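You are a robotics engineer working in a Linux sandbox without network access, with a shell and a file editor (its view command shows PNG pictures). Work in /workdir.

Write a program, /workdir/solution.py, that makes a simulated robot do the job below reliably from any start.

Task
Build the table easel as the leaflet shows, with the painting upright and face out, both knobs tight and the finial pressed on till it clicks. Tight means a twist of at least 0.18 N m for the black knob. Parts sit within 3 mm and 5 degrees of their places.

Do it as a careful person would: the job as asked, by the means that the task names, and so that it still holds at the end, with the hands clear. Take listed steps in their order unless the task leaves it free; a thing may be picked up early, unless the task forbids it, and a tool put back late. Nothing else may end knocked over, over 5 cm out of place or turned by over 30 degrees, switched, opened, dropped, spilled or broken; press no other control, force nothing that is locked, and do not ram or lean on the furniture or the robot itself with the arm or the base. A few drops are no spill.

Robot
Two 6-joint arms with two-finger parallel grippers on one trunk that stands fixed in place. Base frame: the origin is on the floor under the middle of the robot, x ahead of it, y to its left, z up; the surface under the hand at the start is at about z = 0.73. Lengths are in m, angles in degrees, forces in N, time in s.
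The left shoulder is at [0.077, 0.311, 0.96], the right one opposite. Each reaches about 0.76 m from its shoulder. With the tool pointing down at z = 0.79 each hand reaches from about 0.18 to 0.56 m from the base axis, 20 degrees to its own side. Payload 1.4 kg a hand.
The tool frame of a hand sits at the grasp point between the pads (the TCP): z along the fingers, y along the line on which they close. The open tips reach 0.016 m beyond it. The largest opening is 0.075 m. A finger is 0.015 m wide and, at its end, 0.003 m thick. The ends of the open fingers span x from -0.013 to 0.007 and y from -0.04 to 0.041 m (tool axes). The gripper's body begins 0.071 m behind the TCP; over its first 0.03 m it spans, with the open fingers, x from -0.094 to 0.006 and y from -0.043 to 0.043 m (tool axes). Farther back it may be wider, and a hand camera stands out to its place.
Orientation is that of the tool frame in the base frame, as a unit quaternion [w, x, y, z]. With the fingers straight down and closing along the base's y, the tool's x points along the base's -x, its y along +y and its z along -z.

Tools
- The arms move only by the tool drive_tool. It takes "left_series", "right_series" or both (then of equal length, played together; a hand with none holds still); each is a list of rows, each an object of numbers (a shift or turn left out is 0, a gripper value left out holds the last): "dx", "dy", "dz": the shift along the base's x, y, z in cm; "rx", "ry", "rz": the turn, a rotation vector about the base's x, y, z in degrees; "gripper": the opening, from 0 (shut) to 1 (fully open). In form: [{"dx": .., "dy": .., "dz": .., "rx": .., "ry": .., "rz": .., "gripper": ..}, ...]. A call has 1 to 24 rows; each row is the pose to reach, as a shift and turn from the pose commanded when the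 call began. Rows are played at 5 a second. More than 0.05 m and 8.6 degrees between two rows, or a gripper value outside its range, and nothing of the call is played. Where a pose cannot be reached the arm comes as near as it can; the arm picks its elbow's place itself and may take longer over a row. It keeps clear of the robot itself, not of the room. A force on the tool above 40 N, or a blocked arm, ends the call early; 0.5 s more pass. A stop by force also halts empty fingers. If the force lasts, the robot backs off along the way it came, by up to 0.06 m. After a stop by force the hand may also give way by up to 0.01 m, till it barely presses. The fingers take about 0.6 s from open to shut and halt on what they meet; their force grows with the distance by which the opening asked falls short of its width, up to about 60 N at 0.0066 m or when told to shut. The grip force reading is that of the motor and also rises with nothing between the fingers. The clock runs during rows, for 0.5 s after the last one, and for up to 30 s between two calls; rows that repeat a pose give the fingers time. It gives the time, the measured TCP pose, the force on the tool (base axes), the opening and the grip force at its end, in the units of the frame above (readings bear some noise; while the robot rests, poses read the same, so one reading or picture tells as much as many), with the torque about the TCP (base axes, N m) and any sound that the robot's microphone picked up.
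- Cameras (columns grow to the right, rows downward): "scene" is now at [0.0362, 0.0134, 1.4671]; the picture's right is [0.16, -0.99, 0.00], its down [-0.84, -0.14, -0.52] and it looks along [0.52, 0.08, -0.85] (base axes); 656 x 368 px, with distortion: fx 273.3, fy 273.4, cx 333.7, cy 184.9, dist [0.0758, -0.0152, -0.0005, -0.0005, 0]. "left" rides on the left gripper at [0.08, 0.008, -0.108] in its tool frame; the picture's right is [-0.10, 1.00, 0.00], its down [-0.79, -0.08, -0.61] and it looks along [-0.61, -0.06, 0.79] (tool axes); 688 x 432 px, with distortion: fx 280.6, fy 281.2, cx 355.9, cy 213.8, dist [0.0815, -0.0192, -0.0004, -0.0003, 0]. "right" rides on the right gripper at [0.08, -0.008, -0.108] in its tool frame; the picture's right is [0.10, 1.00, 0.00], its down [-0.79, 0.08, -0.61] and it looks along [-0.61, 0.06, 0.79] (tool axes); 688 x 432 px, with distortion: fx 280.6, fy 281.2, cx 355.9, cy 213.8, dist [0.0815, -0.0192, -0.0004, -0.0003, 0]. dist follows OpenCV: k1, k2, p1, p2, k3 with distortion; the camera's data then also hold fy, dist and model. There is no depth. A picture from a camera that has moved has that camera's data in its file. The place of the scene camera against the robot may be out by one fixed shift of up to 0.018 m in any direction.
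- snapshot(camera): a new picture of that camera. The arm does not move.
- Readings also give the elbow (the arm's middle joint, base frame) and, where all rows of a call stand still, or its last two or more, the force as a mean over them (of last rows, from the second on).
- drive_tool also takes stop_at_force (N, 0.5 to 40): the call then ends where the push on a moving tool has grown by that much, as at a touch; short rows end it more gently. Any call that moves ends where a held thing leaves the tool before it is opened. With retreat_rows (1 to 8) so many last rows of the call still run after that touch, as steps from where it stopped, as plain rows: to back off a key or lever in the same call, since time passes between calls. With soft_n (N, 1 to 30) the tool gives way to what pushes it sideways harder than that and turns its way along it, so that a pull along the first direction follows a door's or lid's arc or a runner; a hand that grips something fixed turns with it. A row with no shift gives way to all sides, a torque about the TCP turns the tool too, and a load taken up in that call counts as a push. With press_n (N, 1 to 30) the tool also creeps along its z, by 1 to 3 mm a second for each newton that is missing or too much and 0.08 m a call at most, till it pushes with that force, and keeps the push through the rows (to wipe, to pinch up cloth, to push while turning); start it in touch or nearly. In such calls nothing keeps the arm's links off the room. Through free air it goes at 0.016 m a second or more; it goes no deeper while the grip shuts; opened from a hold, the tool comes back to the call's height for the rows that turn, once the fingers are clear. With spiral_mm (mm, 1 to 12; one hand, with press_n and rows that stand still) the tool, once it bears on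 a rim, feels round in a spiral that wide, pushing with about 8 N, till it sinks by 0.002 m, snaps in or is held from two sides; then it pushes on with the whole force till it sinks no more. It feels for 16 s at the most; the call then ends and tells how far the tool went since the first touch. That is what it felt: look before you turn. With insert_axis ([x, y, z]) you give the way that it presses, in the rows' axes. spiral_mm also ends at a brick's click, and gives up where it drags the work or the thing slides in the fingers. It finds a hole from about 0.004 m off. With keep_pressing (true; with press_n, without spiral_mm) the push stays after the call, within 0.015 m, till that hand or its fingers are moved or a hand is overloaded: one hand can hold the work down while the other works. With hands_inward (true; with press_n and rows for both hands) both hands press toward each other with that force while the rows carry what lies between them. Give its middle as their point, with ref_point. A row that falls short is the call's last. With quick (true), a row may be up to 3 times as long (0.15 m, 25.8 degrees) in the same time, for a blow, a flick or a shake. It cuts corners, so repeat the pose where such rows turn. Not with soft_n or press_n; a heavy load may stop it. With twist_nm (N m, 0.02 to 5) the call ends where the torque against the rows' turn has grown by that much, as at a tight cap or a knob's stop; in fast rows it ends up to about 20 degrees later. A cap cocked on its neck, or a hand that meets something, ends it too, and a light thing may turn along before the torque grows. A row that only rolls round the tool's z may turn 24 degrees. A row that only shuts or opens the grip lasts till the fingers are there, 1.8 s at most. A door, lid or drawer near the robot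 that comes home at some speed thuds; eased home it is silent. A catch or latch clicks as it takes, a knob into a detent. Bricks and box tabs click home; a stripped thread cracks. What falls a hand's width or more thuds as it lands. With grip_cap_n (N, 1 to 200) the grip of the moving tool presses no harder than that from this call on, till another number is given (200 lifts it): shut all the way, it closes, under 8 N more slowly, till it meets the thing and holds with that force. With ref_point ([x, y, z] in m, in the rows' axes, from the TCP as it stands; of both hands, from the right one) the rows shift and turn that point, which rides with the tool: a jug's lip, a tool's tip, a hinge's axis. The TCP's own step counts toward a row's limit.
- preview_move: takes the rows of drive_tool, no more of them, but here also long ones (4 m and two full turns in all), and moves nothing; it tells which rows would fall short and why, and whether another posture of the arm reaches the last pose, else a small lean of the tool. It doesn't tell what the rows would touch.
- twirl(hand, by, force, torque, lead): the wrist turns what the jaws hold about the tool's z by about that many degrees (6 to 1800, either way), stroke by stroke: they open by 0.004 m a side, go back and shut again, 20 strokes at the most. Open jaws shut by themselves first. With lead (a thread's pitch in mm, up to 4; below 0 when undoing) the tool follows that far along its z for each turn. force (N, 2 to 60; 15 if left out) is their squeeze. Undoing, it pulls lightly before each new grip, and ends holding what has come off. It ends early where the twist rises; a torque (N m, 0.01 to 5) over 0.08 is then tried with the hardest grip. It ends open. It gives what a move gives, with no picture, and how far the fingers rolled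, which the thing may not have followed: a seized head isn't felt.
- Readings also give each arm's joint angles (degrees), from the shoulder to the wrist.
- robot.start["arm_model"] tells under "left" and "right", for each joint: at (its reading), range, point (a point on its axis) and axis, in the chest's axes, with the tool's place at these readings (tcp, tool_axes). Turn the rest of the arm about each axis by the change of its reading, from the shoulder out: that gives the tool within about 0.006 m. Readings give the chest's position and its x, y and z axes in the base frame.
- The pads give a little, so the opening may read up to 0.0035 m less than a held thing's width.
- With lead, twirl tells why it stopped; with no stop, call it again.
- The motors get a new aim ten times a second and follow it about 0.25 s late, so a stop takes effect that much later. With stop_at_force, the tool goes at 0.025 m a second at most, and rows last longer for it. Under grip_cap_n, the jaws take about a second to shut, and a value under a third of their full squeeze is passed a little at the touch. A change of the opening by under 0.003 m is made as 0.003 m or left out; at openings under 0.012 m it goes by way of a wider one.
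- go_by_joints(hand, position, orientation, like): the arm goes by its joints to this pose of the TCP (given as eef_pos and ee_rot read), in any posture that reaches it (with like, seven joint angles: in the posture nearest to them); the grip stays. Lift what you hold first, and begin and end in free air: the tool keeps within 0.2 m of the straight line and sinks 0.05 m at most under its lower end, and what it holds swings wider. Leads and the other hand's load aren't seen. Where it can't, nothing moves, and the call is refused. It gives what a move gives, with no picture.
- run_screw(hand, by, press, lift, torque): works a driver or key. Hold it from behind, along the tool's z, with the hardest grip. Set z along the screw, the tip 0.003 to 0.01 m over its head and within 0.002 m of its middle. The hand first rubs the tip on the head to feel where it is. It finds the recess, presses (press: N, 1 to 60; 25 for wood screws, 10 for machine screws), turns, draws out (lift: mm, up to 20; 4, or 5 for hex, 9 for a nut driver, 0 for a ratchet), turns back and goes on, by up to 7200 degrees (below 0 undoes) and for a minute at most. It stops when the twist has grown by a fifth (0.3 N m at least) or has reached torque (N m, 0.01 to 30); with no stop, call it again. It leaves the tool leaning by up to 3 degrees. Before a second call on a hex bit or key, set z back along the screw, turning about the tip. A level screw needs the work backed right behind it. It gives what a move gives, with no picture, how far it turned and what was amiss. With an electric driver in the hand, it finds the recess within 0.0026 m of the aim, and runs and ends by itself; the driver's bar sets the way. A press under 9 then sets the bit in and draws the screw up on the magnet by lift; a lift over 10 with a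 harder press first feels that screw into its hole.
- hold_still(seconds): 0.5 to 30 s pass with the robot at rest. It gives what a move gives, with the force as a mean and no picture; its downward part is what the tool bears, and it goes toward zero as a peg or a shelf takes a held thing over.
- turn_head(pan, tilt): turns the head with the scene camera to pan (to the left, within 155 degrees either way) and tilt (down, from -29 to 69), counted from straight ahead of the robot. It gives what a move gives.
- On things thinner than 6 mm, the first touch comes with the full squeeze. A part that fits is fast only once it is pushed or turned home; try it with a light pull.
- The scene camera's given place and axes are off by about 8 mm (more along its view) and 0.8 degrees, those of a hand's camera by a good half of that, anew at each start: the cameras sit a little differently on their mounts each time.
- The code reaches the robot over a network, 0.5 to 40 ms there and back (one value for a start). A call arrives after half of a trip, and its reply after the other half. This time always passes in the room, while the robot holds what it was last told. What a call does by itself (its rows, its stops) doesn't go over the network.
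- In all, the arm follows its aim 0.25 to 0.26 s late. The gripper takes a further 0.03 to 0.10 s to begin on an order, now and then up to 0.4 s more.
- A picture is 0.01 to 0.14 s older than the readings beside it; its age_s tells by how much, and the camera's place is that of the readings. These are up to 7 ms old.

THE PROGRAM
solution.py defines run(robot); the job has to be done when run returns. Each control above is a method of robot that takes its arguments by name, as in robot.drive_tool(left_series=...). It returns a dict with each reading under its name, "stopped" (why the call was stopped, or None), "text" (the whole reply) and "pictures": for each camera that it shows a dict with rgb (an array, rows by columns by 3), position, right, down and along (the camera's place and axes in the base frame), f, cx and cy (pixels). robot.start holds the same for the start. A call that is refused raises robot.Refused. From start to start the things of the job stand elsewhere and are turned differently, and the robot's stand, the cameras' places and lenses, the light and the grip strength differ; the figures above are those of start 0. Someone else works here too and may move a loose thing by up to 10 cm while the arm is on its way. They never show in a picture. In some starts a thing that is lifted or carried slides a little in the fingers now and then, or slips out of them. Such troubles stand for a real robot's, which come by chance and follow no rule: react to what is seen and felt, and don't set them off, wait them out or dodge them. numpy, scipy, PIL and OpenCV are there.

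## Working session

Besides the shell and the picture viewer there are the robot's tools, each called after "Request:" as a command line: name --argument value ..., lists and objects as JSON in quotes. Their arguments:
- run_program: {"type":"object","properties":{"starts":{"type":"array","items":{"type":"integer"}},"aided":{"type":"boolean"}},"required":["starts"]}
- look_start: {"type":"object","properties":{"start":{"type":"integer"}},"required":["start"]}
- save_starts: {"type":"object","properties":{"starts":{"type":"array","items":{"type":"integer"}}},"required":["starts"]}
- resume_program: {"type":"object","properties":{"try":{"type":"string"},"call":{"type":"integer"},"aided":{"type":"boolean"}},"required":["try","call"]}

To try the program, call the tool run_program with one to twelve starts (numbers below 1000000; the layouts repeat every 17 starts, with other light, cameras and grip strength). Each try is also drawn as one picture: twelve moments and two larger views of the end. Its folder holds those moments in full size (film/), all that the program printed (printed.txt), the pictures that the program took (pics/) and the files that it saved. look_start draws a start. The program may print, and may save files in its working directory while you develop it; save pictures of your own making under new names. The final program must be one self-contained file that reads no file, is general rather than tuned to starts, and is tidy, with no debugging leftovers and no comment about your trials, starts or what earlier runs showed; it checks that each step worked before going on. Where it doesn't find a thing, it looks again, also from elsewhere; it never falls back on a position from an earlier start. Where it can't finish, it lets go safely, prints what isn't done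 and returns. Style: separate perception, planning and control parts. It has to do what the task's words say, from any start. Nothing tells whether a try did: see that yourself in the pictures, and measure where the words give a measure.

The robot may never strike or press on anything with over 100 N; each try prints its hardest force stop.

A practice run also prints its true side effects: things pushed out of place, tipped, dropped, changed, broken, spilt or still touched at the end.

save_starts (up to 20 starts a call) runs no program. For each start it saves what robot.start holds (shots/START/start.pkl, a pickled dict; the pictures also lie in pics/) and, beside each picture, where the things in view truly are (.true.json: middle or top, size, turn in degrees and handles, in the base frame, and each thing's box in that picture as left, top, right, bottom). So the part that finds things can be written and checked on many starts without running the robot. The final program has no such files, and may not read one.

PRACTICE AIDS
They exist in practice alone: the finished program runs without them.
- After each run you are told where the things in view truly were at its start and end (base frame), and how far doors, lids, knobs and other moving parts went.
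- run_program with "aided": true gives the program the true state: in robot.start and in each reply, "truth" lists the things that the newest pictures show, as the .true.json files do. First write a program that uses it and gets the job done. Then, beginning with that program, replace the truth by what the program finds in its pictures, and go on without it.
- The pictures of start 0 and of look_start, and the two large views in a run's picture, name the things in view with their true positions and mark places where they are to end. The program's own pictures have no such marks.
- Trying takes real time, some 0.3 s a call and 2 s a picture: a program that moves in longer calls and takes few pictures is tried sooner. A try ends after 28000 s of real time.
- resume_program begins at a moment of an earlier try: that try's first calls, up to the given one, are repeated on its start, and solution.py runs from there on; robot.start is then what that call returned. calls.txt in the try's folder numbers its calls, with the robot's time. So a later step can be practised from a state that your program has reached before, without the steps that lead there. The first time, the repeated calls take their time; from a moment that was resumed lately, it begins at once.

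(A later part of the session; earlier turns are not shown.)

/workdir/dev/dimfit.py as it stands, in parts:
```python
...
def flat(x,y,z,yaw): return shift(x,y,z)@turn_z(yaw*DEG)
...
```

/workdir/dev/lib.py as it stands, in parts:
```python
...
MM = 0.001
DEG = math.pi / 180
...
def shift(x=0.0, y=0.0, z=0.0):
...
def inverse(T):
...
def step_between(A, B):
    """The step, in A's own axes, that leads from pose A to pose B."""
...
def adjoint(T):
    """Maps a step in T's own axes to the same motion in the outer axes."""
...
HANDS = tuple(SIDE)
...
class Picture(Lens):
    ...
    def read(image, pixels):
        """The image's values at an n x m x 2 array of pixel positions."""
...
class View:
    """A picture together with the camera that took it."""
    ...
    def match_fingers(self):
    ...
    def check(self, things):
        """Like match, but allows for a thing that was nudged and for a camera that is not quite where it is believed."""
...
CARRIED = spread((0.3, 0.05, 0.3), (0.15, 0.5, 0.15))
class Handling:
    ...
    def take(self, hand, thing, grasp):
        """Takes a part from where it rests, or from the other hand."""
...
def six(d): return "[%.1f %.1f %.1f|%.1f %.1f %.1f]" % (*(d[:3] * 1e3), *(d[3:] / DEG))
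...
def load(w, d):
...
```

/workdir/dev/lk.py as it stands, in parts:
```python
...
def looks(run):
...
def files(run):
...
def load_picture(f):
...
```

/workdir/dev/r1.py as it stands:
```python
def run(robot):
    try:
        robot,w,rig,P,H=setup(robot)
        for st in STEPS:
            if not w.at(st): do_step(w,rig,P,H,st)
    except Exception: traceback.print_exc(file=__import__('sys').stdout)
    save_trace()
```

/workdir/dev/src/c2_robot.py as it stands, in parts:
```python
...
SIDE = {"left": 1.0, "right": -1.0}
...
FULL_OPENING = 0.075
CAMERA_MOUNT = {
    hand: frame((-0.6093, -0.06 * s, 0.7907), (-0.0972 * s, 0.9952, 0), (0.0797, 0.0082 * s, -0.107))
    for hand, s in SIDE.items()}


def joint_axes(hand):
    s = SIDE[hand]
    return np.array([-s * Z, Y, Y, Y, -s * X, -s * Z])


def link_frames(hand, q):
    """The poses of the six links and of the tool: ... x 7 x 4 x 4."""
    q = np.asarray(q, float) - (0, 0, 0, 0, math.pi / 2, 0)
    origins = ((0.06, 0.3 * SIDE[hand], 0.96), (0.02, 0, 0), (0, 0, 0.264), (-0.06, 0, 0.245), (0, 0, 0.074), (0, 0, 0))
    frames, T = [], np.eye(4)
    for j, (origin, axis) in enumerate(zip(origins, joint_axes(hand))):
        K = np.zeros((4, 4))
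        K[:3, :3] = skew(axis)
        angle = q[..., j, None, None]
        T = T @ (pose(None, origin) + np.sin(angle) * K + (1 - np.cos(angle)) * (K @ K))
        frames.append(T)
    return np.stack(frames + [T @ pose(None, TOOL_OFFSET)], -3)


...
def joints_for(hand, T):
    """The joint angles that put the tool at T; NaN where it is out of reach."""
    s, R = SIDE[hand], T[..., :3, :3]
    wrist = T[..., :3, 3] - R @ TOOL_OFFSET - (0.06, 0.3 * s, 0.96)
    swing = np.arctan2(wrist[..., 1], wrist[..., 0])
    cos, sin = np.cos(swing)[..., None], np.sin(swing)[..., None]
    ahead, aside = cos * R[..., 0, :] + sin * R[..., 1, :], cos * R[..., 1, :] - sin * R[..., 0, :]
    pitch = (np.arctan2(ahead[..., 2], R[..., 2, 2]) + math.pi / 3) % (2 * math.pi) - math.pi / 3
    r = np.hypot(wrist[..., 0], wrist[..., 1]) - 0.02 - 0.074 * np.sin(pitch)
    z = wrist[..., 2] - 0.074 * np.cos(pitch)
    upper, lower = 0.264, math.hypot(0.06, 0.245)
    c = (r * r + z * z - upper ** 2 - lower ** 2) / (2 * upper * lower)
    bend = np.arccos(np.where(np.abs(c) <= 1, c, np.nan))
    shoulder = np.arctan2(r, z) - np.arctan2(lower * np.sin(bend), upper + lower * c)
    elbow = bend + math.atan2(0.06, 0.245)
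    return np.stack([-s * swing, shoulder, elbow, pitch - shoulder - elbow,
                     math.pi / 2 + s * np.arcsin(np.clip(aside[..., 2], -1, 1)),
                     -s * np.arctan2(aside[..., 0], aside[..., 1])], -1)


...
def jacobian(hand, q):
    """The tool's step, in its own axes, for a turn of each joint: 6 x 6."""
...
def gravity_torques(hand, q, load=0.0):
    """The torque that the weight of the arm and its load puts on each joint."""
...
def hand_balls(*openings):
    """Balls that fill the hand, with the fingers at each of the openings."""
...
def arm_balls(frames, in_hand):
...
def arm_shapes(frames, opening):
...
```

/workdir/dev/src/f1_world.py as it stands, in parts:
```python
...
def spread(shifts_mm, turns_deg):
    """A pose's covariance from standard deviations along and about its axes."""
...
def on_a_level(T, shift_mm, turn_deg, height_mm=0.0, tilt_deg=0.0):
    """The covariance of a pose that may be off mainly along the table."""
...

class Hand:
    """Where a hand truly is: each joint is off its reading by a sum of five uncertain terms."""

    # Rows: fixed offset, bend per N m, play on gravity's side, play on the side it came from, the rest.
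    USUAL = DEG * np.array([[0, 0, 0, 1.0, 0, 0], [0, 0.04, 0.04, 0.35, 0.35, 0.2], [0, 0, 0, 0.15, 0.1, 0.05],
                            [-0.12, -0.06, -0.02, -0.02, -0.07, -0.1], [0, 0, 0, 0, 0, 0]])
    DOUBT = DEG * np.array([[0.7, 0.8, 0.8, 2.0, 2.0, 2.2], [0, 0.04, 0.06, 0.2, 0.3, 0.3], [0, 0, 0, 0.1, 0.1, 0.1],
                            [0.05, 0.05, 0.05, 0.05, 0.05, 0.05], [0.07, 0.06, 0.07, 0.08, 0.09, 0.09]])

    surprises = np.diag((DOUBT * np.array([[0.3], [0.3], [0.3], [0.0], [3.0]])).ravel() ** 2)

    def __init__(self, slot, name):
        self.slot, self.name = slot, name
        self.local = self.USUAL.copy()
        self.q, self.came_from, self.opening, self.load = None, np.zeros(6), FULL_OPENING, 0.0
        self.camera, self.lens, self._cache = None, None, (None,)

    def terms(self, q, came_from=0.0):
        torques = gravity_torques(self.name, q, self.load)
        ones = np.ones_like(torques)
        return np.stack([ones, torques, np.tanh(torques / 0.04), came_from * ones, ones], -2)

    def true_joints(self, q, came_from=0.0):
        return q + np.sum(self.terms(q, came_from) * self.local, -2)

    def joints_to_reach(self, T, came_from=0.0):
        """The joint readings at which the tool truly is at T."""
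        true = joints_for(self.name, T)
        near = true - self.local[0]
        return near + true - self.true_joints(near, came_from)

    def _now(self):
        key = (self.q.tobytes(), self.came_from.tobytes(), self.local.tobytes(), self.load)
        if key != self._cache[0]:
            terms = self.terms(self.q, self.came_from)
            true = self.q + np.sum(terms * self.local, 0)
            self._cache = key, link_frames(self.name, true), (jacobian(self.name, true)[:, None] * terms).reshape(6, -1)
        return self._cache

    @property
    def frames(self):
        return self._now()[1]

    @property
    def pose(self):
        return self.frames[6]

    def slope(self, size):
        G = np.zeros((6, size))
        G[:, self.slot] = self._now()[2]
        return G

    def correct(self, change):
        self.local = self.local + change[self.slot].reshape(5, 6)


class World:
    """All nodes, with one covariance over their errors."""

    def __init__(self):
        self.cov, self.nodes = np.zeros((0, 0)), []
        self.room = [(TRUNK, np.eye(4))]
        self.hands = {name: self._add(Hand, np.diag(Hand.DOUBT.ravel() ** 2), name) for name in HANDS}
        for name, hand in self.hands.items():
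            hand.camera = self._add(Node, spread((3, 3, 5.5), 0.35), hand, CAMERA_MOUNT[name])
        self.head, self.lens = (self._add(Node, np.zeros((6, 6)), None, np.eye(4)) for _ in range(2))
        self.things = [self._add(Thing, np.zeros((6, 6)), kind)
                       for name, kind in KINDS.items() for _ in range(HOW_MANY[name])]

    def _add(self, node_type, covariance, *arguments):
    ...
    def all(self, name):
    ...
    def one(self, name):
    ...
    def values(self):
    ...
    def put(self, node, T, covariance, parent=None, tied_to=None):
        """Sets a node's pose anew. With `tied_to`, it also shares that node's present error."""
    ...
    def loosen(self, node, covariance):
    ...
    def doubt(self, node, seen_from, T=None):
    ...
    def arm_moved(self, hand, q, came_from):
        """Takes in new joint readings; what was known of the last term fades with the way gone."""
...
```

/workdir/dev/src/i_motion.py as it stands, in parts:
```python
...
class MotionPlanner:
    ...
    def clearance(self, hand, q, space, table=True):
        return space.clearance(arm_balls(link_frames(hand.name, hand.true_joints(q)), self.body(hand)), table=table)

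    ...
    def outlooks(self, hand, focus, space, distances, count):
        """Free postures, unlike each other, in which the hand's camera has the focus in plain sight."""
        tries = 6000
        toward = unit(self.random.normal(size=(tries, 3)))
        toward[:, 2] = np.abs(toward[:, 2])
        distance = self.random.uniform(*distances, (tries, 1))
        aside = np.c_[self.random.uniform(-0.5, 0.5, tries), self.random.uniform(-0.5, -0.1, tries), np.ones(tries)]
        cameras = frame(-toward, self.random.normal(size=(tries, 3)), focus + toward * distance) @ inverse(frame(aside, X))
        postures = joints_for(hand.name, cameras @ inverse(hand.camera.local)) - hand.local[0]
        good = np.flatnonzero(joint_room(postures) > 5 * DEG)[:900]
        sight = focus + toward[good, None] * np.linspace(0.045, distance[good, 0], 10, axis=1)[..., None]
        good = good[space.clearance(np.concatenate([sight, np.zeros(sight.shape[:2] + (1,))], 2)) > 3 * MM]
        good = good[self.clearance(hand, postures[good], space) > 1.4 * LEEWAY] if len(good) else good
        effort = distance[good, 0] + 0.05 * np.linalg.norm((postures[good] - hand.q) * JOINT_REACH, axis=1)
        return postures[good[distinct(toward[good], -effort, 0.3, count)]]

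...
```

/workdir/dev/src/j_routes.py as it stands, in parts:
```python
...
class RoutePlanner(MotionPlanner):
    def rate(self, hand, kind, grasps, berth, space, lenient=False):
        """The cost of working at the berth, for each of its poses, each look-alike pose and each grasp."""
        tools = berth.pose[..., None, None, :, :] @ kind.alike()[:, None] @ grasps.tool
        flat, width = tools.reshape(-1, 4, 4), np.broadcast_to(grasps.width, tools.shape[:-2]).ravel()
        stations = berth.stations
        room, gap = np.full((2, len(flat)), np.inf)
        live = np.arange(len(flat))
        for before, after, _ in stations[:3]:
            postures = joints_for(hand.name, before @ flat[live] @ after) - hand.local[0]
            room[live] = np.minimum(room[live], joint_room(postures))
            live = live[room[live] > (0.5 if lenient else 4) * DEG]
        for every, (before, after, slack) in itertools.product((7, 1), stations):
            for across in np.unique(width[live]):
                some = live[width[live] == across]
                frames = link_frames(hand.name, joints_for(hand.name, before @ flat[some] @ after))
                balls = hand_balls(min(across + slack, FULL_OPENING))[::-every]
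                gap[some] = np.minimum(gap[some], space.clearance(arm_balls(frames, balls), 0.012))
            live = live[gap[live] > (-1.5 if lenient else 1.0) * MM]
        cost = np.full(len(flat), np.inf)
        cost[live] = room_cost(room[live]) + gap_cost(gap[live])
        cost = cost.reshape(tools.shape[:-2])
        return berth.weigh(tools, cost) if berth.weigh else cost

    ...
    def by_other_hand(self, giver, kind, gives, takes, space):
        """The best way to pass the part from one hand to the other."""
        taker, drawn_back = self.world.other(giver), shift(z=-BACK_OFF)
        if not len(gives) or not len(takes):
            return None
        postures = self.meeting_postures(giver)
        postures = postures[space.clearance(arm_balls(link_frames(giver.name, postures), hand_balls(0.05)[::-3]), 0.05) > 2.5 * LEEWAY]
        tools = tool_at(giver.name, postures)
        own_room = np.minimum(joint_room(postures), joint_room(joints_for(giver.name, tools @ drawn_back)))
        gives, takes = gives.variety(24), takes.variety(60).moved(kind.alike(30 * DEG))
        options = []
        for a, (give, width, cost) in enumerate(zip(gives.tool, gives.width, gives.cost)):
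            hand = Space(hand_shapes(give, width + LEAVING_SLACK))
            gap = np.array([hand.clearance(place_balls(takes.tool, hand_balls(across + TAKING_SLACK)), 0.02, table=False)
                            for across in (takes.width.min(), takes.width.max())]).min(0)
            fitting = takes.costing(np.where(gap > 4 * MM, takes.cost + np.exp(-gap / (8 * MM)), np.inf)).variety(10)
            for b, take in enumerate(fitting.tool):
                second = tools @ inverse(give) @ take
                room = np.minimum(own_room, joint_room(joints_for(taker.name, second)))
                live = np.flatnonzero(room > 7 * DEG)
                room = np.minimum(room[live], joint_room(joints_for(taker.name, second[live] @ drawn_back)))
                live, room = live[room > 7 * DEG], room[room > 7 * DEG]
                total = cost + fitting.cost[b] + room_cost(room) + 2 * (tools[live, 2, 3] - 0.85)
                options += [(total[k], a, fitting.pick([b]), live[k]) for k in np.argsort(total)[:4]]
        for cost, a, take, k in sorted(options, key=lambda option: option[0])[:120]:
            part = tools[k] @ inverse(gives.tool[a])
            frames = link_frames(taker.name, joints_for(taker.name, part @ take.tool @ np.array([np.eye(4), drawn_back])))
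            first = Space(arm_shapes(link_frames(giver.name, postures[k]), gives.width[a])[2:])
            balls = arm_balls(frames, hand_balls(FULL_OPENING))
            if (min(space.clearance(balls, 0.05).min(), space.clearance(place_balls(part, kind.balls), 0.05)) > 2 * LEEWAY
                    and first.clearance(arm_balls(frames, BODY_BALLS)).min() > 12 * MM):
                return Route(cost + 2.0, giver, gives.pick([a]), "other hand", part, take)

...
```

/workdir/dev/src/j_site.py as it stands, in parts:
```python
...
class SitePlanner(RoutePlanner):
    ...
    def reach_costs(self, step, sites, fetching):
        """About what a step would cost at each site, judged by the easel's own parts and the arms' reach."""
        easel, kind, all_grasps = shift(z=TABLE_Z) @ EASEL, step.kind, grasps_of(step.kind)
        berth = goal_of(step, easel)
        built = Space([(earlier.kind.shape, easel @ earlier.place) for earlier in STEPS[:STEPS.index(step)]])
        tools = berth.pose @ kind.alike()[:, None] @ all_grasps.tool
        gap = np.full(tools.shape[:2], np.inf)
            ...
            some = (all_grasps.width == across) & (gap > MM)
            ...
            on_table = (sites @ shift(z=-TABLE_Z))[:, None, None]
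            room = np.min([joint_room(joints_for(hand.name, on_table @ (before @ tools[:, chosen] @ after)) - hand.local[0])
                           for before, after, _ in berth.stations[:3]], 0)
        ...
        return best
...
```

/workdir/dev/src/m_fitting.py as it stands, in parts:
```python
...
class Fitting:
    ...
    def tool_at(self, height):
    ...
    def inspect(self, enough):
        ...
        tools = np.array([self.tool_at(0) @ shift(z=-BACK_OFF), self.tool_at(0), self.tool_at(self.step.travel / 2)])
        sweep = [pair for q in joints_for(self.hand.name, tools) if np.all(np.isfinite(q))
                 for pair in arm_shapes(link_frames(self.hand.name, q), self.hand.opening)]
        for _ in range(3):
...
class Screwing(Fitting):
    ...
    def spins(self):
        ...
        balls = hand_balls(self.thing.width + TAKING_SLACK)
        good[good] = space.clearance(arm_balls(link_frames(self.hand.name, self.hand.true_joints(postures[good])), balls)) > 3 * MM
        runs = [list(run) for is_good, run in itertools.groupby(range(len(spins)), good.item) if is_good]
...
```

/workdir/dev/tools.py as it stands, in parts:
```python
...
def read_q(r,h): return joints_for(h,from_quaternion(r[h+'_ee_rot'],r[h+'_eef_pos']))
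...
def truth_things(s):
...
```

```bash
cd /workdir/dev && cat > t2.py <<'EOF'
from tools import *
for s in range(17):
    st=pickle.load(open(f'/workdir/shots/{s}/start.pkl','rb'))
    if s==0: print([k for k in st]);print(st['arm_model']['left'])
    am=st['arm_model'];o=[]
    for h in HANDS:
        q=read_q(st,h)/DEG;ja=np.array(st[h+'_joint angles']);o.append(q-ja[[0,1,3,4,5,6]] if len(ja)==7 else q-ja)
    print(s,st['chest position'],st['chest axes'][0],np.round(o[0],1),np.round(o[1],1),{t['foot_top_z'][0] for t in truth_things(s) if t['name']=='easel base'})
EOF
python t2.py
```

```text
['stopped', 'text', 'clock', 'left_eef_pos', 'left_ee_rot', 'left_wrist_force', 'left_torque', 'left_grip_width', 'left_finger_force', 'left_joint angles', 'left_elbow', 'right_eef_pos', 'right_ee_rot', 'right_wrist_force', 'right_torque', 'right_grip_width', 'right_finger_force', 'right_joint angles', 'right_elbow', 'chest position', 'chest axes', 'head pan, tilt', 'pictures', 'arm_model']
{'at': [-32.06, 5.4, 0.0, 93.16, 81.38, 90.33, -31.36], 'range': [[-148.0, 173.0], [-88.0, 118.0], [0.0, 0.0], [2.0, 175.0], [-88.0, 88.0], [2.0, 178.0], [-118.0, 118.0]], 'point': [[0.06, 0.3, -0.0409], [0.077, 0.3106, 0.0], [0.077, 0.3106, 0.0], [0.098, 0.3238, 0.2628], [0.3109, 0.4572, 0.2856], [0.3444, 0.4782, 0.2117], [0.3109, 0.4574, 0.1764]], 'axis': [[0.0, 0.0, -1.0], [-0.5309, 0.8475, 0.0], [0.0, 0.0, 0.0], [-0.5309, 0.8475, 0.0], [-0.5309, 0.8475, 0.0], [0.8475, 0.5309, 0.0009], [0.0023, -0.0054, 1.0]], 'slides': [False, False, False, False, False, False, False], 'tcp': [0.2666, 0.4576, 0.0455], 'tool_axes': [[-0.9999, -0.0123, 0.0022], [-0.0123, 0.9999, 0.0055], [-0.0023, 0.0054, -1.0]]}
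0 [-0.0001, -0.0001, 0.96] [1.0, -0.0004, 0.0] [ 0.1  0.  -0.  -0.   0.1  0. ] [-0.1  0.1 -0.1  0.1  0.  -0.1] {0.73}
1 [-0.0, 0.0001, 0.9599] [1.0, -0.0004, 0.0] [ 0.1 -0.   0.  -0.1  0.   0.1] [ 0.  -0.  -0.   0.1  0.   0.1] {0.73}
2 [0.0, -0.0, 0.9599] [1.0, -0.0004, 0.0] [ 0.1 -0.  -0.1  0.1  0.  -0.1] [-0.1 -0.1  0.1 -0.1 -0.   0.1] {0.73}
3 [0.0, 0.0001, 0.9599] [1.0, 0.0, 0.0] [-0.  -0.   0.  -0.   0.   0.1] [-0.1  0.1 -0.1  0.1 -0.  -0.1] {0.73}
4 [-0.0002, 0.0, 0.96] [1.0, -0.0004, 0.0] [-0.  0. -0.  0.  0. -0.] [-0.  -0.1  0.   0.1 -0.  -0.1] {0.73}
5 [-0.0002, 0.0, 0.9601] [1.0, -0.0004, 0.0] [ 0.   0.  -0.   0.  -0.1 -0. ] [-0. -0. -0.  0.  0. -0.] {0.73}
6 [0.0001, 0.0, 0.96] [1.0, -0.0004, 0.0] [ 0.1  0.  -0.   0.   0.1 -0. ] [-0.   0.  -0.1  0.1  0.  -0. ] {0.73}
7 [-0.0003, 0.0001, 0.9601] [1.0, -0.0004, 0.0] [-0.  -0.   0.  -0.1 -0.   0. ] [-0.   0.  -0.   0.  -0.1 -0. ] {0.73}
8 [-0.0, -0.0001, 0.9601] [1.0, -0.0004, 0.0] [ 0.1  0.  -0.   0.   0.1  0. ] [ 0.1  0.  -0.   0.  -0.   0. ] {0.73}
9 [-0.0001, -0.0001, 0.9601] [1.0, -0.0004, 0.0] [ 0.  -0.   0.1 -0.1 -0.  -0. ] [-0.  -0.1  0.1 -0.1  0.  -0. ] {0.73}
10 [0.0002, -0.0002, 0.9599] [1.0, -0.0004, 0.0] [ 0.1 -0.  -0.   0.1  0.  -0. ] [-0.  -0.1  0.   0.   0.  -0.1] {0.73}
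11 [-0.0001, -0.0, 0.96] [1.0, -0.0004, 0.0] [-0.  -0.   0.  -0.  -0.1 -0. ] [-0.  -0.2  0.2 -0.2 -0.  -0.1] {0.73}
12 [0.0, 0.0, 0.96] [1.0, -0.0004, 0.0] [ 0.1 -0.   0.1  0.  -0.  -0. ] [ 0.  -0.   0.   0.1 -0.1 -0.1] {0.73}
13 [-0.0001, -0.0001, 0.9599] [1.0, -0.0004, 0.0] [ 0.1  0.1 -0.   0.1  0.1 -0. ] [-0.1  0.  -0.   0.1 -0.1 -0. ] {0.73}
14 [0.0001, -0.0001, 0.9601] [1.0, -0.0004, 0.0] [ 0.1 -0.1  0.1 -0.1  0.  -0. ] [-0.1 -0.   0.1  0.  -0.  -0. ] {0.73}
15 [0.0001, 0.0001, 0.9603] [1.0, -0.0004, 0.0] [ 0.   0.   0.1 -0.  -0.   0. ] [-0.  -0.1  0.1 -0.   0.1  0.1] {0.73}
16 [0.0, 0.0001, 0.9598] [1.0, -0.0004, 0.0] [ 0.   0.1 -0.1  0.1 -0.1  0. ] [-0.  -0.  -0.   0.   0.  -0.2] {0.73}
```

```bash
cd /workdir/dev && python - <<'EOF'
import re
def sub(f,a,b,n=1):
    s=open(f).read();assert s.count(a)>=1,(f,a);open(f,'w').write(s.replace(a,b))
f='src/c2_robot.py'
sub(f,'''def joint_axes(hand):''','''SHOULDER = {hand: shift(0.06, 0.3 * s, 0.96) for hand, s in SIDE.items()}


def joint_axes(hand):''')
sub(f,'''(0.0797, 0.0082 * s, -0.107))
    for hand, s in SIDE.items()}


SHOULDER''','''(0.0797, 0.0082 * s, -0.107))
    for hand, s in SIDE.items()}
SHOULDER''')
sub(f,"origins = ((0.06, 0.3 * SIDE[hand], 0.96), ","origins = (SHOULDER[hand][:3, 3], ")
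sub(f,"- (0.06, 0.3 * s, 0.96)","- SHOULDER[hand][:3, 3]")
f='src/f1_world.py'
s=open(f).read()
a=s.index('class Hand:');b=s.index('class World:')
s=s[:a]+'''class Hand:
    """Where a hand truly is: its shoulder sits a little askew, and each joint is off its reading by a sum of five terms."""

    # Rows: fixed offset, bend per N m, play on gravity's side, play on the side it came from, the rest.
    USUAL = DEG * np.array([[0, 0, 0, 0, 0, 0], [0, 0.04, 0.04, 0.35, 0.45, 0], [0, 0, 0, 0.13, 0.12, 0.04],
                            [-0.17, -0.09, -0.02, -0.04, -0.05, -0.06], [0, 0, 0, 0, 0, 0]])
    DOUBT = DEG * np.array([[0.5, 0.6, 0.6, 2.2, 2.0, 2.2], [0, 0.03, 0.05, 0.15, 0.3, 0.2], [0, 0, 0, 0.07, 0.1, 0.07],
                            [0.03, 0.04, 0.04, 0.04, 0.04, 0.04], [0.06, 0.06, 0.07, 0.08, 0.09, 0.09]])

    surprises = np.diag((DOUBT * np.array([[0.3], [0.3], [0.3], [0.0], [3.0]])).ravel() ** 2)

    def __init__(self, slot, name):
        self.slot, self.name = slot, name
        self.local = self.USUAL.copy()
        self.q, self.came_from, self.opening, self.load = None, np.zeros(6), FULL_OPENING, 0.0
        self.shoulder, self.camera, self.lens, self._cache = None, None, None, (None,)

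    @property
    def askew(self):
        return self.shoulder.local @ inverse(SHOULDER[self.name])

    def terms(self, q, came_from=0.0):
        torques = gravity_torques(self.name, q, self.load)
        ones = np.ones_like(torques)
        return np.stack([ones, torques, np.tanh(torques / 0.04), came_from * ones, ones], -2)

    def errors(self, q):
        return np.sum(self.terms(q) * self.local, -2)

    def frames_at(self, q):
        """The true poses of the links at these joint readings."""
        return self.askew @ link_frames(self.name, q + self.errors(q))

    def frames_for(self, T):
        """The poses of the links when the tool is at T."""
        return self.askew @ link_frames(self.name, joints_for(self.name, inverse(self.askew) @ T))

    def rough_joints(self, T):
        return joints_for(self.name, inverse(self.askew) @ T) - self.local[0]

    def joints_to_reach(self, T):
        """The joint readings at which the tool truly is at T."""
        near = self.rough_joints(T)
        return near + self.local[0] - self.errors(near)

    def _now(self):
        key = (self.q.tobytes(), self.came_from.tobytes(), self.local.tobytes(), self.shoulder.local.tobytes(), self.load)
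        if key != self._cache[0]:
            terms = self.terms(self.q, self.came_from)
            true = self.q + np.sum(terms * self.local, 0)
            self._cache = key, self.askew @ link_frames(self.name, true), (jacobian(self.name, true)[:, None] * terms).reshape(6, -1)
        return self._cache

    @property
    def frames(self):
        return self._now()[1]

    @property
    def pose(self):
        return self.frames[6]

    def slope(self, size):
        G = np.zeros((6, size))
        G[:, self.slot], G[:, self.shoulder.slot] = self._now()[2], adjoint(inverse(self.pose) @ self.shoulder.local)
        return G

    def correct(self, change):
        self.local = self.local + change[self.slot].reshape(5, 6)


'''+s[b:]
s=s.replace('''            hand.camera = self._add''','''            hand.shoulder = self._add(Node, spread((8, 4, 4), (0.4, 0.9, 0.3)), None, SHOULDER[name])
            hand.camera = self._add''')
open(f,'w').write(s)
f='src/i_motion.py'
sub(f,"link_frames(hand.name, hand.true_joints(q))","hand.frames_at(q)")
sub(f,"joints_for(hand.name, cameras @ inverse(hand.camera.local)) - hand.local[0]","hand.rough_joints(cameras @ inverse(hand.camera.local))")
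f='src/j_routes.py'
sub(f,"joints_for(hand.name, before @ flat[live] @ after) - hand.local[0]","hand.rough_joints(before @ flat[live] @ after)")
sub(f,"link_frames(hand.name, joints_for(hand.name, before @ flat[some] @ after))","hand.frames_for(before @ flat[some] @ after)")
sub(f,"arm_balls(link_frames(giver.name, postures), hand_balls(0.05)[::-3])","arm_balls(giver.frames_at(postures), hand_balls(0.05)[::-3])")
sub(f,"tools = tool_at(giver.name, postures)","tools = giver.frames_at(postures)[:, 6]")
sub(f,"joints_for(giver.name, tools @ drawn_back)","giver.rough_joints(tools @ drawn_back)")
sub(f,"joints_for(taker.name, second)","taker.rough_joints(second)")
sub(f,"joints_for(taker.name, second[live] @ drawn_back)","taker.rough_joints(second[live] @ drawn_back)")
sub(f,"link_frames(taker.name, joints_for(taker.name, part @ take.tool @ np.array([np.eye(4), drawn_back])))","taker.frames_for(part @ take.tool @ np.array([np.eye(4), drawn_back]))")
sub(f,"arm_shapes(link_frames(giver.name, postures[k]), ","arm_shapes(giver.frames_at(postures[k]), ")
f='src/j_site.py'
sub(f,"joints_for(hand.name, on_table @ (before @ tools[:, chosen] @ after)) - hand.local[0]","hand.rough_joints(on_table @ (before @ tools[:, chosen] @ after))")
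f='src/m_fitting.py'
sub(f,'''for q in joints_for(self.hand.name, tools) if np.all(np.isfinite(q))
                 for pair in arm_shapes(link_frames(self.hand.name, q), self.hand.opening)]''','''for frames in self.hand.frames_for(tools) if np.all(np.isfinite(frames))
                 for pair in arm_shapes(frames, self.hand.opening)]''')
sub(f,"link_frames(self.hand.name, self.hand.true_joints(postures[good]))","self.hand.frames_at(postures[good])")
EOF
grep -n "true_joints\|joints_for(\|link_frames(" src/[f-m]*.py
cat > replay1.py <<'EOF'
# replays an old trace (without shoulder nodes) through the new filter
from lk import *
def upgrade(d):
    w=World();new=[i for i,n in enumerate(w.nodes) if n not in [h.shoulder for h in w.hands.values()]]
    if len(d['local'])==len(w.nodes): return d
    keep=np.concatenate([np.arange(len(w.cov))[w.nodes[i].slot] for i in new]);cov=w.cov.copy();cov[np.ix_(keep,keep)]=d['cov']
    local=w.values();parent=[None]*len(local)
    for j,i in enumerate(new): local[i]=d['local'][j];parent[i]=None if d['parent'][j] is None else new[d['parent'][j]]
    return dict(d,cov=cov,local=local,parent=parent)
run=sys.argv[1];L=looks(run);F=files(run);w=None;last=None
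for n in sorted(L):
    t=L[n];d=load(World(),upgrade(t[2]))
    if w is None:
        w=load(World(),upgrade(t[2]));w0=World()
        for k in HANDS:
            for a,b in ((w.hands[k],w0.hands[k]),): a.local=b.local;w.cov[a.slot,a.slot]=w0.cov[a.slot,a.slot]
    for k in HANDS:
        a,b=w.hands[k],d.hands[k];w.arm_moved(a,b.q,b.came_from);a.opening,a.load=b.opening,b.load
    for i,(a,b) in enumerate(zip(w.things,d.things)):
        pb=None if b.parent is None else w.nodes[d.nodes.index(b.parent)]
        if pb is not a.parent or (pb is None and np.abs(a.pose-b.pose)[:3,3].max()>0.025) or np.abs(a.local-b.local)[:3,:3].max()>0.5:
            for o in w.things:
                if o.parent is None and np.linalg.norm(o.middle-a.middle)<o.shape.radius+a.shape.radius: w.loosen(o,0.09*o.surprises)
            w.put(a,b.pose if pb is None else pb.pose@b.local,spread(1.5,1.5) if pb is not None else on_a_level(b.pose,4,2,.5,.3),pb,pb)
        a.place=b.place
        if a.holder: w.loosen(a,CARRIED)
    if w.one('base').place: w.loosen(w.one('base'),on_a_level(w.one('base').pose,.2,.15))
    h=w.hands[t[1]];v=View(w,load_picture(F[n]),h.camera);b=v.pose;t0=time.time()
    if w.doubt(h.camera,h)[1,1]>(0.4*MM)**2: v.match_fingers()
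    S=w.doubt(w.lens,None);sd=np.sqrt(np.diag(S))
    f=v.check([x for x in w.things if x.known and np.linalg.norm(x.middle-v.pose[:3,3])<0.4+x.shape.radius])
    m=step_between(b,v.pose);chi=m@np.linalg.solve(S,m)
    if chi>8 or not all(f.values()) or np.abs(m[:3]).max()>1.5*MM: print(n,t[1],sum(f.values()),[x.kind.name for x in f if not f[x]],six(m),'sd',six(sd),'chi %.0f %.1fs'%(chi,time.time()-t0),flush=True)
for k,h in w.hands.items(): print(h.local/DEG,six(step_between(SHOULDER[k],h.shoulder.local)))
EOF
python build.py && (python replay1.py 017_start4 > /tmp/r17.txt & python replay1.py 015_start0 > /tmp/r15.txt; wait); cat /tmp/r17.txt /tmp/r15.txt
```

```text
src/f1_world.py:108:        return self.askew @ link_frames(self.name, q + self.errors(q))
src/f1_world.py:112:        return self.askew @ link_frames(self.name, joints_for(self.name, inverse(self.askew) @ T))
src/f1_world.py:115:        return joints_for(self.name, inverse(self.askew) @ T) - self.local[0]
src/f1_world.py:127:            self._cache = key, self.askew @ link_frames(self.name, true), (jacobian(self.name, true)[:, None] * terms).reshape(6, -1)
src/i_motion.py:83:        postures = np.r_[joints_for(hand.name, tools), between]
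src/k_rig.py:48:            q = joints_for(name, from_quaternion(reply[f"{name}_ee_rot"], reply[f"{name}_eef_pos"]))
2464 lines
2 left 5 [] [7.7 3.3 4.7|0.6 -2.5 0.4] sd [7.6 8.4 9.9|2.5 2.2 2.3] chi 4 6.2s
11 right 8 ['finial'] [3.8 0.5 -1.3|-2.9 -0.2 1.0] sd [7.3 7.9 10.1|2.5 2.2 2.2] chi 3 1.3s
13 right 10 ['finial'] [-0.1 0.3 -1.0|0.8 -0.2 -0.1] sd [1.6 1.6 1.2|0.4 0.4 0.4] chi 7 0.8s
15 right 6 ['base'] [0.3 -0.6 -0.2|0.1 0.0 -0.1] sd [1.2 0.9 1.0|0.2 0.2 0.3] chi 2 0.9s
17 right 10 ['base', 'finial'] [1.0 -0.6 -0.7|0.1 -0.2 -0.1] sd [0.9 1.0 0.7|0.2 0.2 0.2] chi 3 1.4s
21 right 4 ['base'] [0.3 -1.3 -7.0|0.7 -1.6 0.4] sd [1.0 1.0 1.0|0.2 0.1 0.2] chi 161 1.8s
30 left 4 ['knob'] [0.2 0.1 -0.0|-0.0 0.0 0.0] sd [0.8 0.6 0.7|0.1 0.1 0.1] chi 0 0.7s
37 left 5 ['collar'] [-0.4 -0.2 -0.4|0.1 0.0 -0.1] sd [1.0 0.9 1.0|0.2 0.1 0.2] chi 0 0.6s
42 left 4 ['knob'] [0.4 -0.2 0.1|-0.0 0.0 0.1] sd [0.8 0.6 0.8|0.1 0.1 0.2] chi 1 0.8s
45 right 2 [] [0.7 0.6 -1.0|0.3 1.3 -0.5] sd [1.4 1.4 1.4|0.4 0.4 0.4] chi 20 0.3s
54 right 9 ['finial'] [0.5 -0.2 -1.0|0.3 0.1 -0.1] sd [0.9 0.9 0.7|0.2 0.2 0.2] chi 5 0.9s
59 right 9 ['finial'] [0.1 0.1 -0.4|0.1 0.0 -0.0] sd [0.7 0.6 0.6|0.2 0.1 0.1] chi 1 1.1s
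104 right 5 ['finial'] [-0.3 -0.1 -0.5|0.1 -0.1 0.0] sd [0.8 0.7 0.8|0.1 0.2 0.1] chi 2 0.3s
127 left 3 ['finial'] [-0.2 -0.2 -0.2|0.0 0.0 -0.0] sd [0.6 0.5 0.6|0.1 0.1 0.1] chi 0 0.2s
180 left 9 ['knob', 'collar', 'finial'] [0.5 -0.7 0.1|-0.1 -0.0 0.1] sd [1.0 0.9 0.9|0.2 0.1 0.2] chi 1 0.5s
182 left 9 ['knob', 'collar', 'finial'] [-0.7 0.0 -0.8|0.1 -0.2 -0.1] sd [0.7 0.5 0.6|0.1 0.1 0.1] chi 8 0.5s
189 left 10 ['finial', 'collar'] [0.3 0.3 0.2|-0.0 0.1 0.1] sd [0.7 0.6 0.6|0.1 0.1 0.1] chi 3 0.6s
198 left 6 ['finial'] [-0.3 -0.0 0.0|-0.0 -0.0 -0.1] sd [0.7 0.5 0.6|0.1 0.1 0.1] chi 1 0.3s
200 left 8 ['finial'] [-0.3 -0.1 0.3|-0.1 -0.1 -0.0] sd [0.7 0.4 0.6|0.1 0.1 0.1] chi 2 0.3s
205 left 8 ['finial'] [-0.3 -0.2 -0.1|0.0 -0.1 -0.1] sd [0.5 0.4 0.5|0.1 0.1 0.1] chi 2 0.3s
208 right 7 ['finial'] [-0.0 -0.2 -0.3|0.0 0.1 -0.0] sd [0.7 0.7 0.8|0.1 0.2 0.1] chi 1 0.4s
211 right 7 ['finial'] [0.3 -0.1 -0.6|0.1 0.0 0.1] sd [0.6 0.6 0.7|0.2 0.2 0.1] chi 2 0.3s
213 right 7 ['finial'] [0.0 0.1 -0.1|-0.0 0.0 0.1] sd [0.5 0.3 0.5|0.1 0.1 0.1] chi 2 0.3s
223 right 6 ['base', 'finial'] [1.0 -0.8 -0.3|0.3 0.2 0.0] sd [0.6 0.6 0.5|0.2 0.1 0.1] chi 8 0.5s
225 right 6 ['finial', 'base'] [0.1 -0.3 -0.1|0.1 -0.0 -0.1] sd [0.5 0.5 0.4|0.1 0.1 0.1] chi 2 0.3s
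232 right 6 ['base'] [-0.1 0.1 -0.2|-0.0 -0.0 -0.0] sd [0.5 0.5 0.4|0.1 0.1 0.1] chi 1 0.3s
281 left 7 ['finial'] [0.1 -0.3 0.4|-0.1 -0.0 0.1] sd [0.5 0.7 0.6|0.1 0.2 0.1] chi 1 0.3s
[[-0.28 -0.1   0.32  1.31 -1.68 -2.05]
 [ 0.    0.06  0.02  0.3   0.61 -0.  ]
 [ 0.    0.    0.    0.1   0.08  0.04]
 [-0.17 -0.12 -0.   -0.09 -0.09 -0.06]
 [ 0.04  0.01 -0.   -0.03  0.07 -0.03]] [6.7 2.2 -1.8|0.1 -0.9 0.1]
[[ 0.13  0.84 -0.37 -3.1   0.5   1.65]
 [ 0.    0.03  0.07  0.31  0.6  -0.01]
 [ 0.    0.    0.    0.1   0.12  0.02]
 [-0.16 -0.04 -0.01 -0.02 -0.07 -0.05]
 [ 0.02 -0.01  0.02  0.01 -0.02  0.01]] [-13.9 -0.9 2.0|0.1 -1.1 0.1]
109 left 5 [] [0.7 3.5 -4.7|0.9 -0.4 1.3] sd [7.5 9.0 10.1|2.6 2.1 2.2] chi 1 4.0s
134 left 7 [] [1.7 -3.2 -2.3|0.6 -0.0 0.2] sd [2.4 2.6 3.4|0.5 0.3 0.5] chi 3 0.6s
136 right 7 [] [-3.4 1.4 -3.7|0.9 1.7 -0.8] sd [7.6 6.4 9.6|2.1 2.3 2.4] chi 2 0.7s
151 right 4 [] [-1.2 -2.0 0.7|-0.1 -0.2 -0.9] sd [2.3 1.9 1.3|0.4 0.2 0.6] chi 3 0.5s
153 left 5 [] [-0.7 0.2 -2.3|0.0 0.1 0.1] sd [1.1 0.6 1.2|0.2 0.2 0.1] chi 5 0.6s
218 right 6 ['base'] [0.3 -0.4 0.7|0.0 0.1 -0.0] sd [0.4 0.4 0.4|0.1 0.1 0.1] chi 6 1.0s
[[ 0.17  0.27  0.04  1.57  0.56 -0.99]
 [ 0.    0.04  0.01  0.38  0.49 -0.  ]
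 [ 0.    0.    0.    0.13  0.18  0.03]
 [-0.17 -0.1  -0.02 -0.04 -0.05 -0.06]
 [ 0.01 -0.06 -0.06 -0.   -0.03  0.02]] [1.6 -0.6 -0.5|0.1 -0.8 -0.1]
[[-0.18  0.7   0.14  1.33 -0.79 -2.64]
 [ 0.    0.04  0.06  0.32  0.33 -0.  ]
 [ 0.    0.    0.    0.15  0.12  0.03]
 [-0.2  -0.12 -0.01 -0.06 -0.06 -0.09]
 [ 0.02  0.    0.02  0.06  0.12 -0.03]] [1.8 0.4 0.5|0.1 -1.1 -0.1]
```

```bash
cd /workdir/dev && sed -i 's/spread((8, 4, 4), (0.4, 0.9, 0.3)), None, SHOULDER\[name\])/spread((8, 3, 3), (0.3, 0.6, 0.3)), None, SHOULDER[name] @ turn_y(-0.8 * DEG))/' src/f1_world.py
python build.py exp1.py r1.py
```

```text
2464 lines
```

Request:
run_program --starts '[1,2]' --aided true

```text
start 1: the program ran to its end; ended at 40 s after 20 calls; force stops 0; side effects: none; picture: runs/018_start1/film.png
truly, at the start (base frame, m): easel base middle [0.52, 0.063, 0.756], turned 80.0 degrees; easel upright middle [0.549, 0.236, 0.752], turned -86.0 degrees; stop peg middle [0.433, -0.109, 0.749], turned -90.0 degrees; brass collar middle [0.517, -0.147, 0.74], turned 167.0 degrees; easel upright middle [0.545, 0.289, 0.752], turned -86.0 degrees; stop peg middle [0.433, -0.159, 0.749], turned -90.0 degrees; brass collar middle [0.394, -0.249, 0.74], turned -120.0 degrees; easel mast middle [0.542, 0.345, 0.752], turned -86.0 degrees; easel ledge middle [0.595, 0.516, 0.752], turned 34.0 degrees; top rail middle [0.531, 0.408, 0.751], turned 4.0 degrees; landscape painting middle [0.533, -0.309, 0.791], turned 180.0 degrees; canvas holder middle [0.63, -0.139, 0.746], turned 90.0 degrees; black knob middle [0.485, -0.225, 0.744], turned -34.0 degrees; walnut finial middle [0.365, -0.392, 0.741], turned 95.0 degrees; shipping label middle [0.383, 0.661, 0.805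], turned -90.0 degrees; fittings board middle [0.533, -0.209, 0.745], turned -90.0 degrees
truly, at the end (base frame, m): easel base middle [0.52, 0.063, 0.756], turned 80.0 degrees; easel upright middle [0.549, 0.236, 0.752], turned -86.0 degrees; stop peg middle [0.433, -0.109, 0.749], turned -90.0 degrees; brass collar middle [0.517, -0.147, 0.74], turned 167.0 degrees; easel upright middle [0.545, 0.289, 0.752], turned -86.0 degrees; stop peg middle [0.433, -0.159, 0.749], turned -90.0 degrees; brass collar middle [0.394, -0.249, 0.74], turned -120.0 degrees; easel mast middle [0.542, 0.345, 0.752], turned -86.0 degrees; easel ledge middle [0.595, 0.516, 0.752], turned 34.0 degrees; top rail middle [0.531, 0.408, 0.751], turned 4.0 degrees; landscape painting middle [0.533, -0.309, 0.791], turned 180.0 degrees; canvas holder middle [0.63, -0.139, 0.746], turned 90.0 degrees; black knob middle [0.576, -0.357, 0.742], turned 177.0 degrees; black knob middle [0.485, -0.225, 0.744], turned -34.0 degrees; walnut finial middle [0.365, -0.392, 0.741], turned 95.0 degrees; shipping label middle [0.383, 0.661, 0.805], turned -90.0 degrees
   2.8   look left #2 7 bad: [] []
   6.4   look left #4 7 bad: [] []
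   9.6   look left #6 6 bad: [] []
  15.1   look left #8 5 bad: [] []
  21.4 [[ 0.29  0.31  0.16  2.25  1.08  3.05]
 [ 0.    0.04  0.05  0.36  0.57  0.01]
 [ 0.    0.    0.    0.13  0.13  0.06]
 [-0.17 -0.06 -0.   -0.05 -0.08 -0.1 ]
 [ 0.   -0.   -0.    0.    0.   -0.  ]]
  24.3   look right #12 7 bad: [] []
  29.7   look right #14 9 bad: [] []
  32.0   look right #16 9 bad: [] []
  34.1   look right #18 11 bad: [] []
  40.3 [[-0.17 -0.26  1.13  3.07 -0.26 -3.38]
 [ 0.    0.04  0.08  0.39  0.69  0.01]
 [ 0.    0.    0.    0.13  0.14  0.06]
 [-0.21 -0.11 -0.01 -0.07 -0.1  -0.1 ]
 [-0.    0.    0.   -0.   -0.   -0.  ]]
  40.3 CHECKPOINT 20 surveyed
  40.3 STEP base
Traceback (most recent call last):
  File "solution.py", line 2607, in run
    if not w.at(st): do_step(w,rig,P,H,st)
                     ~~~~~~~^^^^^^^^^^^^^^
  File "solution.py", line 2589, in do_step
    try: return try_step(w,rig,P,H,st)
                ~~~~~~~~^^^^^^^^^^^^^^
  File "solution.py", line 2566, in try_step
    t=ts[0];H.put_down(t,H.bring(t,resting(P.site(),st.kind)));t.place=st
                                           ~~~~~~^^
  File "solution.py", line 1953, in site
    fetching = self.fetching_costs(KINDS[name])
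  File "solution.py", line 1900, in fetching_costs
    direct = np.array([self.rate(hand, kind, grasps, resting(thing.pose, kind), self.space(without=thing)).min(0)
                       ~~~~~~~~~^^^^^^^^^^^^^^^^^^^^^^^^^^^^^^^^^^^^^^^^^^^^^^^^^^^^^^^^^^^^^^^^^^^^^^^^^^
  File "solution.py", line 1731, in rate
    tools = berth.pose[..., None, None, :, :] @ kind.alike()[:, None] @ grasps.tool
            ~~~~~~~~~~^^^^^^^^^^^^^^^^^^^^^^^
TypeError: 'NoneType' object is not subscriptable

start 2: the program ran to its end; ended at 330 s after 156 calls; force stops 0; side effects: te post is still touched; picture: runs/018_start2/film.png
truly, at the start (base frame, m): easel base middle [0.532, 0.004, 0.756], turned 9.0 degrees; easel upright middle [0.588, 0.183, 0.752], turned -90.0 degrees; stop peg middle [0.483, -0.159, 0.749], turned -90.0 degrees; brass collar middle [0.542, -0.262, 0.74], turned 96.0 degrees; easel upright middle [0.588, 0.237, 0.752], turned -90.0 degrees; stop peg middle [0.483, -0.209, 0.749], turned -90.0 degrees; brass collar middle [0.423, -0.34, 0.734], turned -17.0 degrees; easel mast middle [0.589, 0.293, 0.752], turned -90.0 degrees; easel ledge middle [0.525, 0.456, 0.753], turned 159.0 degrees; top rail middle [0.583, 0.356, 0.751], turned 0.0 degrees; landscape painting middle [0.583, -0.359, 0.791], turned 180.0 degrees; canvas holder middle [0.68, -0.189, 0.746], turned 90.0 degrees; black knob middle [0.556, -0.139, 0.744], turned 26.0 degrees; black knob middle [0.651, -0.253, 0.744], turned -123.0 degrees; walnut finial middle [0.591, -0.285, 0.747], turned -3.0 degrees; shipping label middle [0.433, 0.611, 0.805], turned -90.0 degrees
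truly, at the end (base frame, m): easel base middle [0.36, 0.0, 0.756], turned 156.0 degrees; easel upright middle [0.588, 0.183, 0.752], turned -90.0 degrees; stop peg middle [0.483, -0.159, 0.749], turned -90.0 degrees; easel upright middle [0.413, -0.049, 0.878], turned -24.0 degrees; stop peg middle [0.483, -0.209, 0.749], turned -90.0 degrees; brass collar middle [0.423, -0.34, 0.734], turned -17.0 degrees; easel mast middle [0.351, -0.023, 0.871], turned -24.0 degrees; easel ledge middle [0.525, 0.456, 0.753], turned 159.0 degrees; top rail middle [0.583, 0.356, 0.751], turned 0.0 degrees; landscape painting middle [0.583, -0.359, 0.791], turned 180.0 degrees; canvas holder middle [0.68, -0.189, 0.746], turned 90.0 degrees; black knob middle [0.556, -0.139, 0.744], turned 26.0 degrees; fittings board middle [0.583, -0.259, 0.745], turned -90.0 degrees; ribbed parts board middle [0.583, 0.311, 0.737], turned -90.0 degrees; glazing leaflet middle [0.887, -0.189, 0.863], turned -90.0 degrees; easel leaflet middle [0.844, 0.289, 0.863], turned -90.0 degrees
0.0]] rot [-0.3  0.1 -0.1] sd 0.78 F [1.1, -2.4, 2.9]
 321.8   move to -2.0: height 8.0 off [[-0.9, -2.2, 0.0]] rot [-0.5  0.3 -0. ] sd 1.04 F [-1.5, -4.6, 9.0]
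 321.8   look left #148 4 bad: [] [('upright', True, '[0.9 2.1 -1.0|0.5 -0.2 0.1]'), ('base', True, '[0.4 0.2 -0.8|-0.0 -0.1 0.1]')]
 321.8   seen height 7.9 off [[-0.4, -0.4, 0.0]] rot [ 0.   0.2 -0.1] sd 0.85 F [-1.5, -4.6, 9.0]
 323.8   move to -3.0: height 7.8 off [[-0.2, -1.2, 0.0]] rot [-0.1  0.2 -0. ] sd 0.89 F [-2.6, -5.4, 10.4]
 323.8   look left #150 4 bad: [] [('upright', True, '[-0.0 1.0 -0.4|0.3 0.0 0.0]'), ('base', True, '[0.1 -0.1 -0.2|-0.0 -0.0 0.0]')]
 323.8   seen height 7.6 off [[-0.4, -0.2, -0.0]] rot [ 0.2  0.2 -0. ] sd 0.87 F [-2.6, -5.4, 10.4]
 325.7   move to -4.0: height 7.1 off [[2.0, -3.6, 0.0]] rot [-0.6 -0.1  0.4] sd 1.04 F [-4.3, -5.9, 11.7]
 325.7   look left #152 4 bad: [] [('upright', True, '[-1.8 4.5 -0.5|1.4 0.5 -0.1]'), ('base', True, '[-0.1 -0.2 -0.1|0.0 -0.0 0.1]')]
 325.7   seen height 6.7 off [[0.2, 1.1, -0.0]] rot [0.8 0.4 0.3] sd 0.95 F [-4.3, -5.9, 11.7]
 327.7   move to -5.0: height 6.6 off [[-1.6, -2.4, 0.0]] rot [-0.7  0.1  0. ] sd 1.15 F [-3.3, -4.0, 11.2]
 327.7   look left #154 4 bad: [] [('upright', True, '[1.3 2.2 0.4|0.8 -0.3 0.1]'), ('base', True, '[-0.0 0.0 0.2|0.0 -0.0 0.0]')]
 327.7   seen height 6.8 off [[-0.3, -0.1, -0.0]] rot [ 0.  -0.2  0.1] sd 0.96 F [-3.3, -4.0, 11.2]
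 329.7   move to -6.0: height 6.4 off [[-1.0, -4.3, 0.0]] rot [-0.9  0.  -0.1] sd 1.14 F [-2.9, -7.1, 14.0]
 329.7   look left #156 4 bad: [] [('upright', True, '[1.0 4.1 0.3|1.4 -0.3 0.1]'), ('base', True, '[0.1 -0.4 0.2|0.0 -0.0 -0.0]')]
 329.7   seen height 6.5 off [[-0.1, 0.2, -0.0]] rot [ 0.5 -0.2  0. ] sd 0.95 F [-2.9, -7.1, 14.0]
Traceback (most recent call last):
  File "solution.py", line 2607, in run
    if not w.at(st): do_step(w,rig,P,H,st)
                     ~~~~~~~^^^^^^^^^^^^^^
  File "solution.py", line 2589, in do_step
    try: return try_step(w,rig,P,H,st)
                ~~~~~~~~^^^^^^^^^^^^^^
  File "solution.py", line 2569, in try_step
    checkpoint(rig,'holding '+st.name) ;FITTINGS.get(st.kind.name,Fitting)(H,st,t).run()
                                        ~~~~~~~~~~~~~~~~~~~~~~~~~~~~~~~~~~~~~~~~~~~~~~^^
  File "solution.py", line 2376, in run
    self.slide_home()
    ~~~~~~~~~~~~~~~^^
  File "solution.py", line 2361, in slide_home
    raise Setback(f"the {self.step.name} does not go home")
<run_path>.Setback: the left upright does not go home
```

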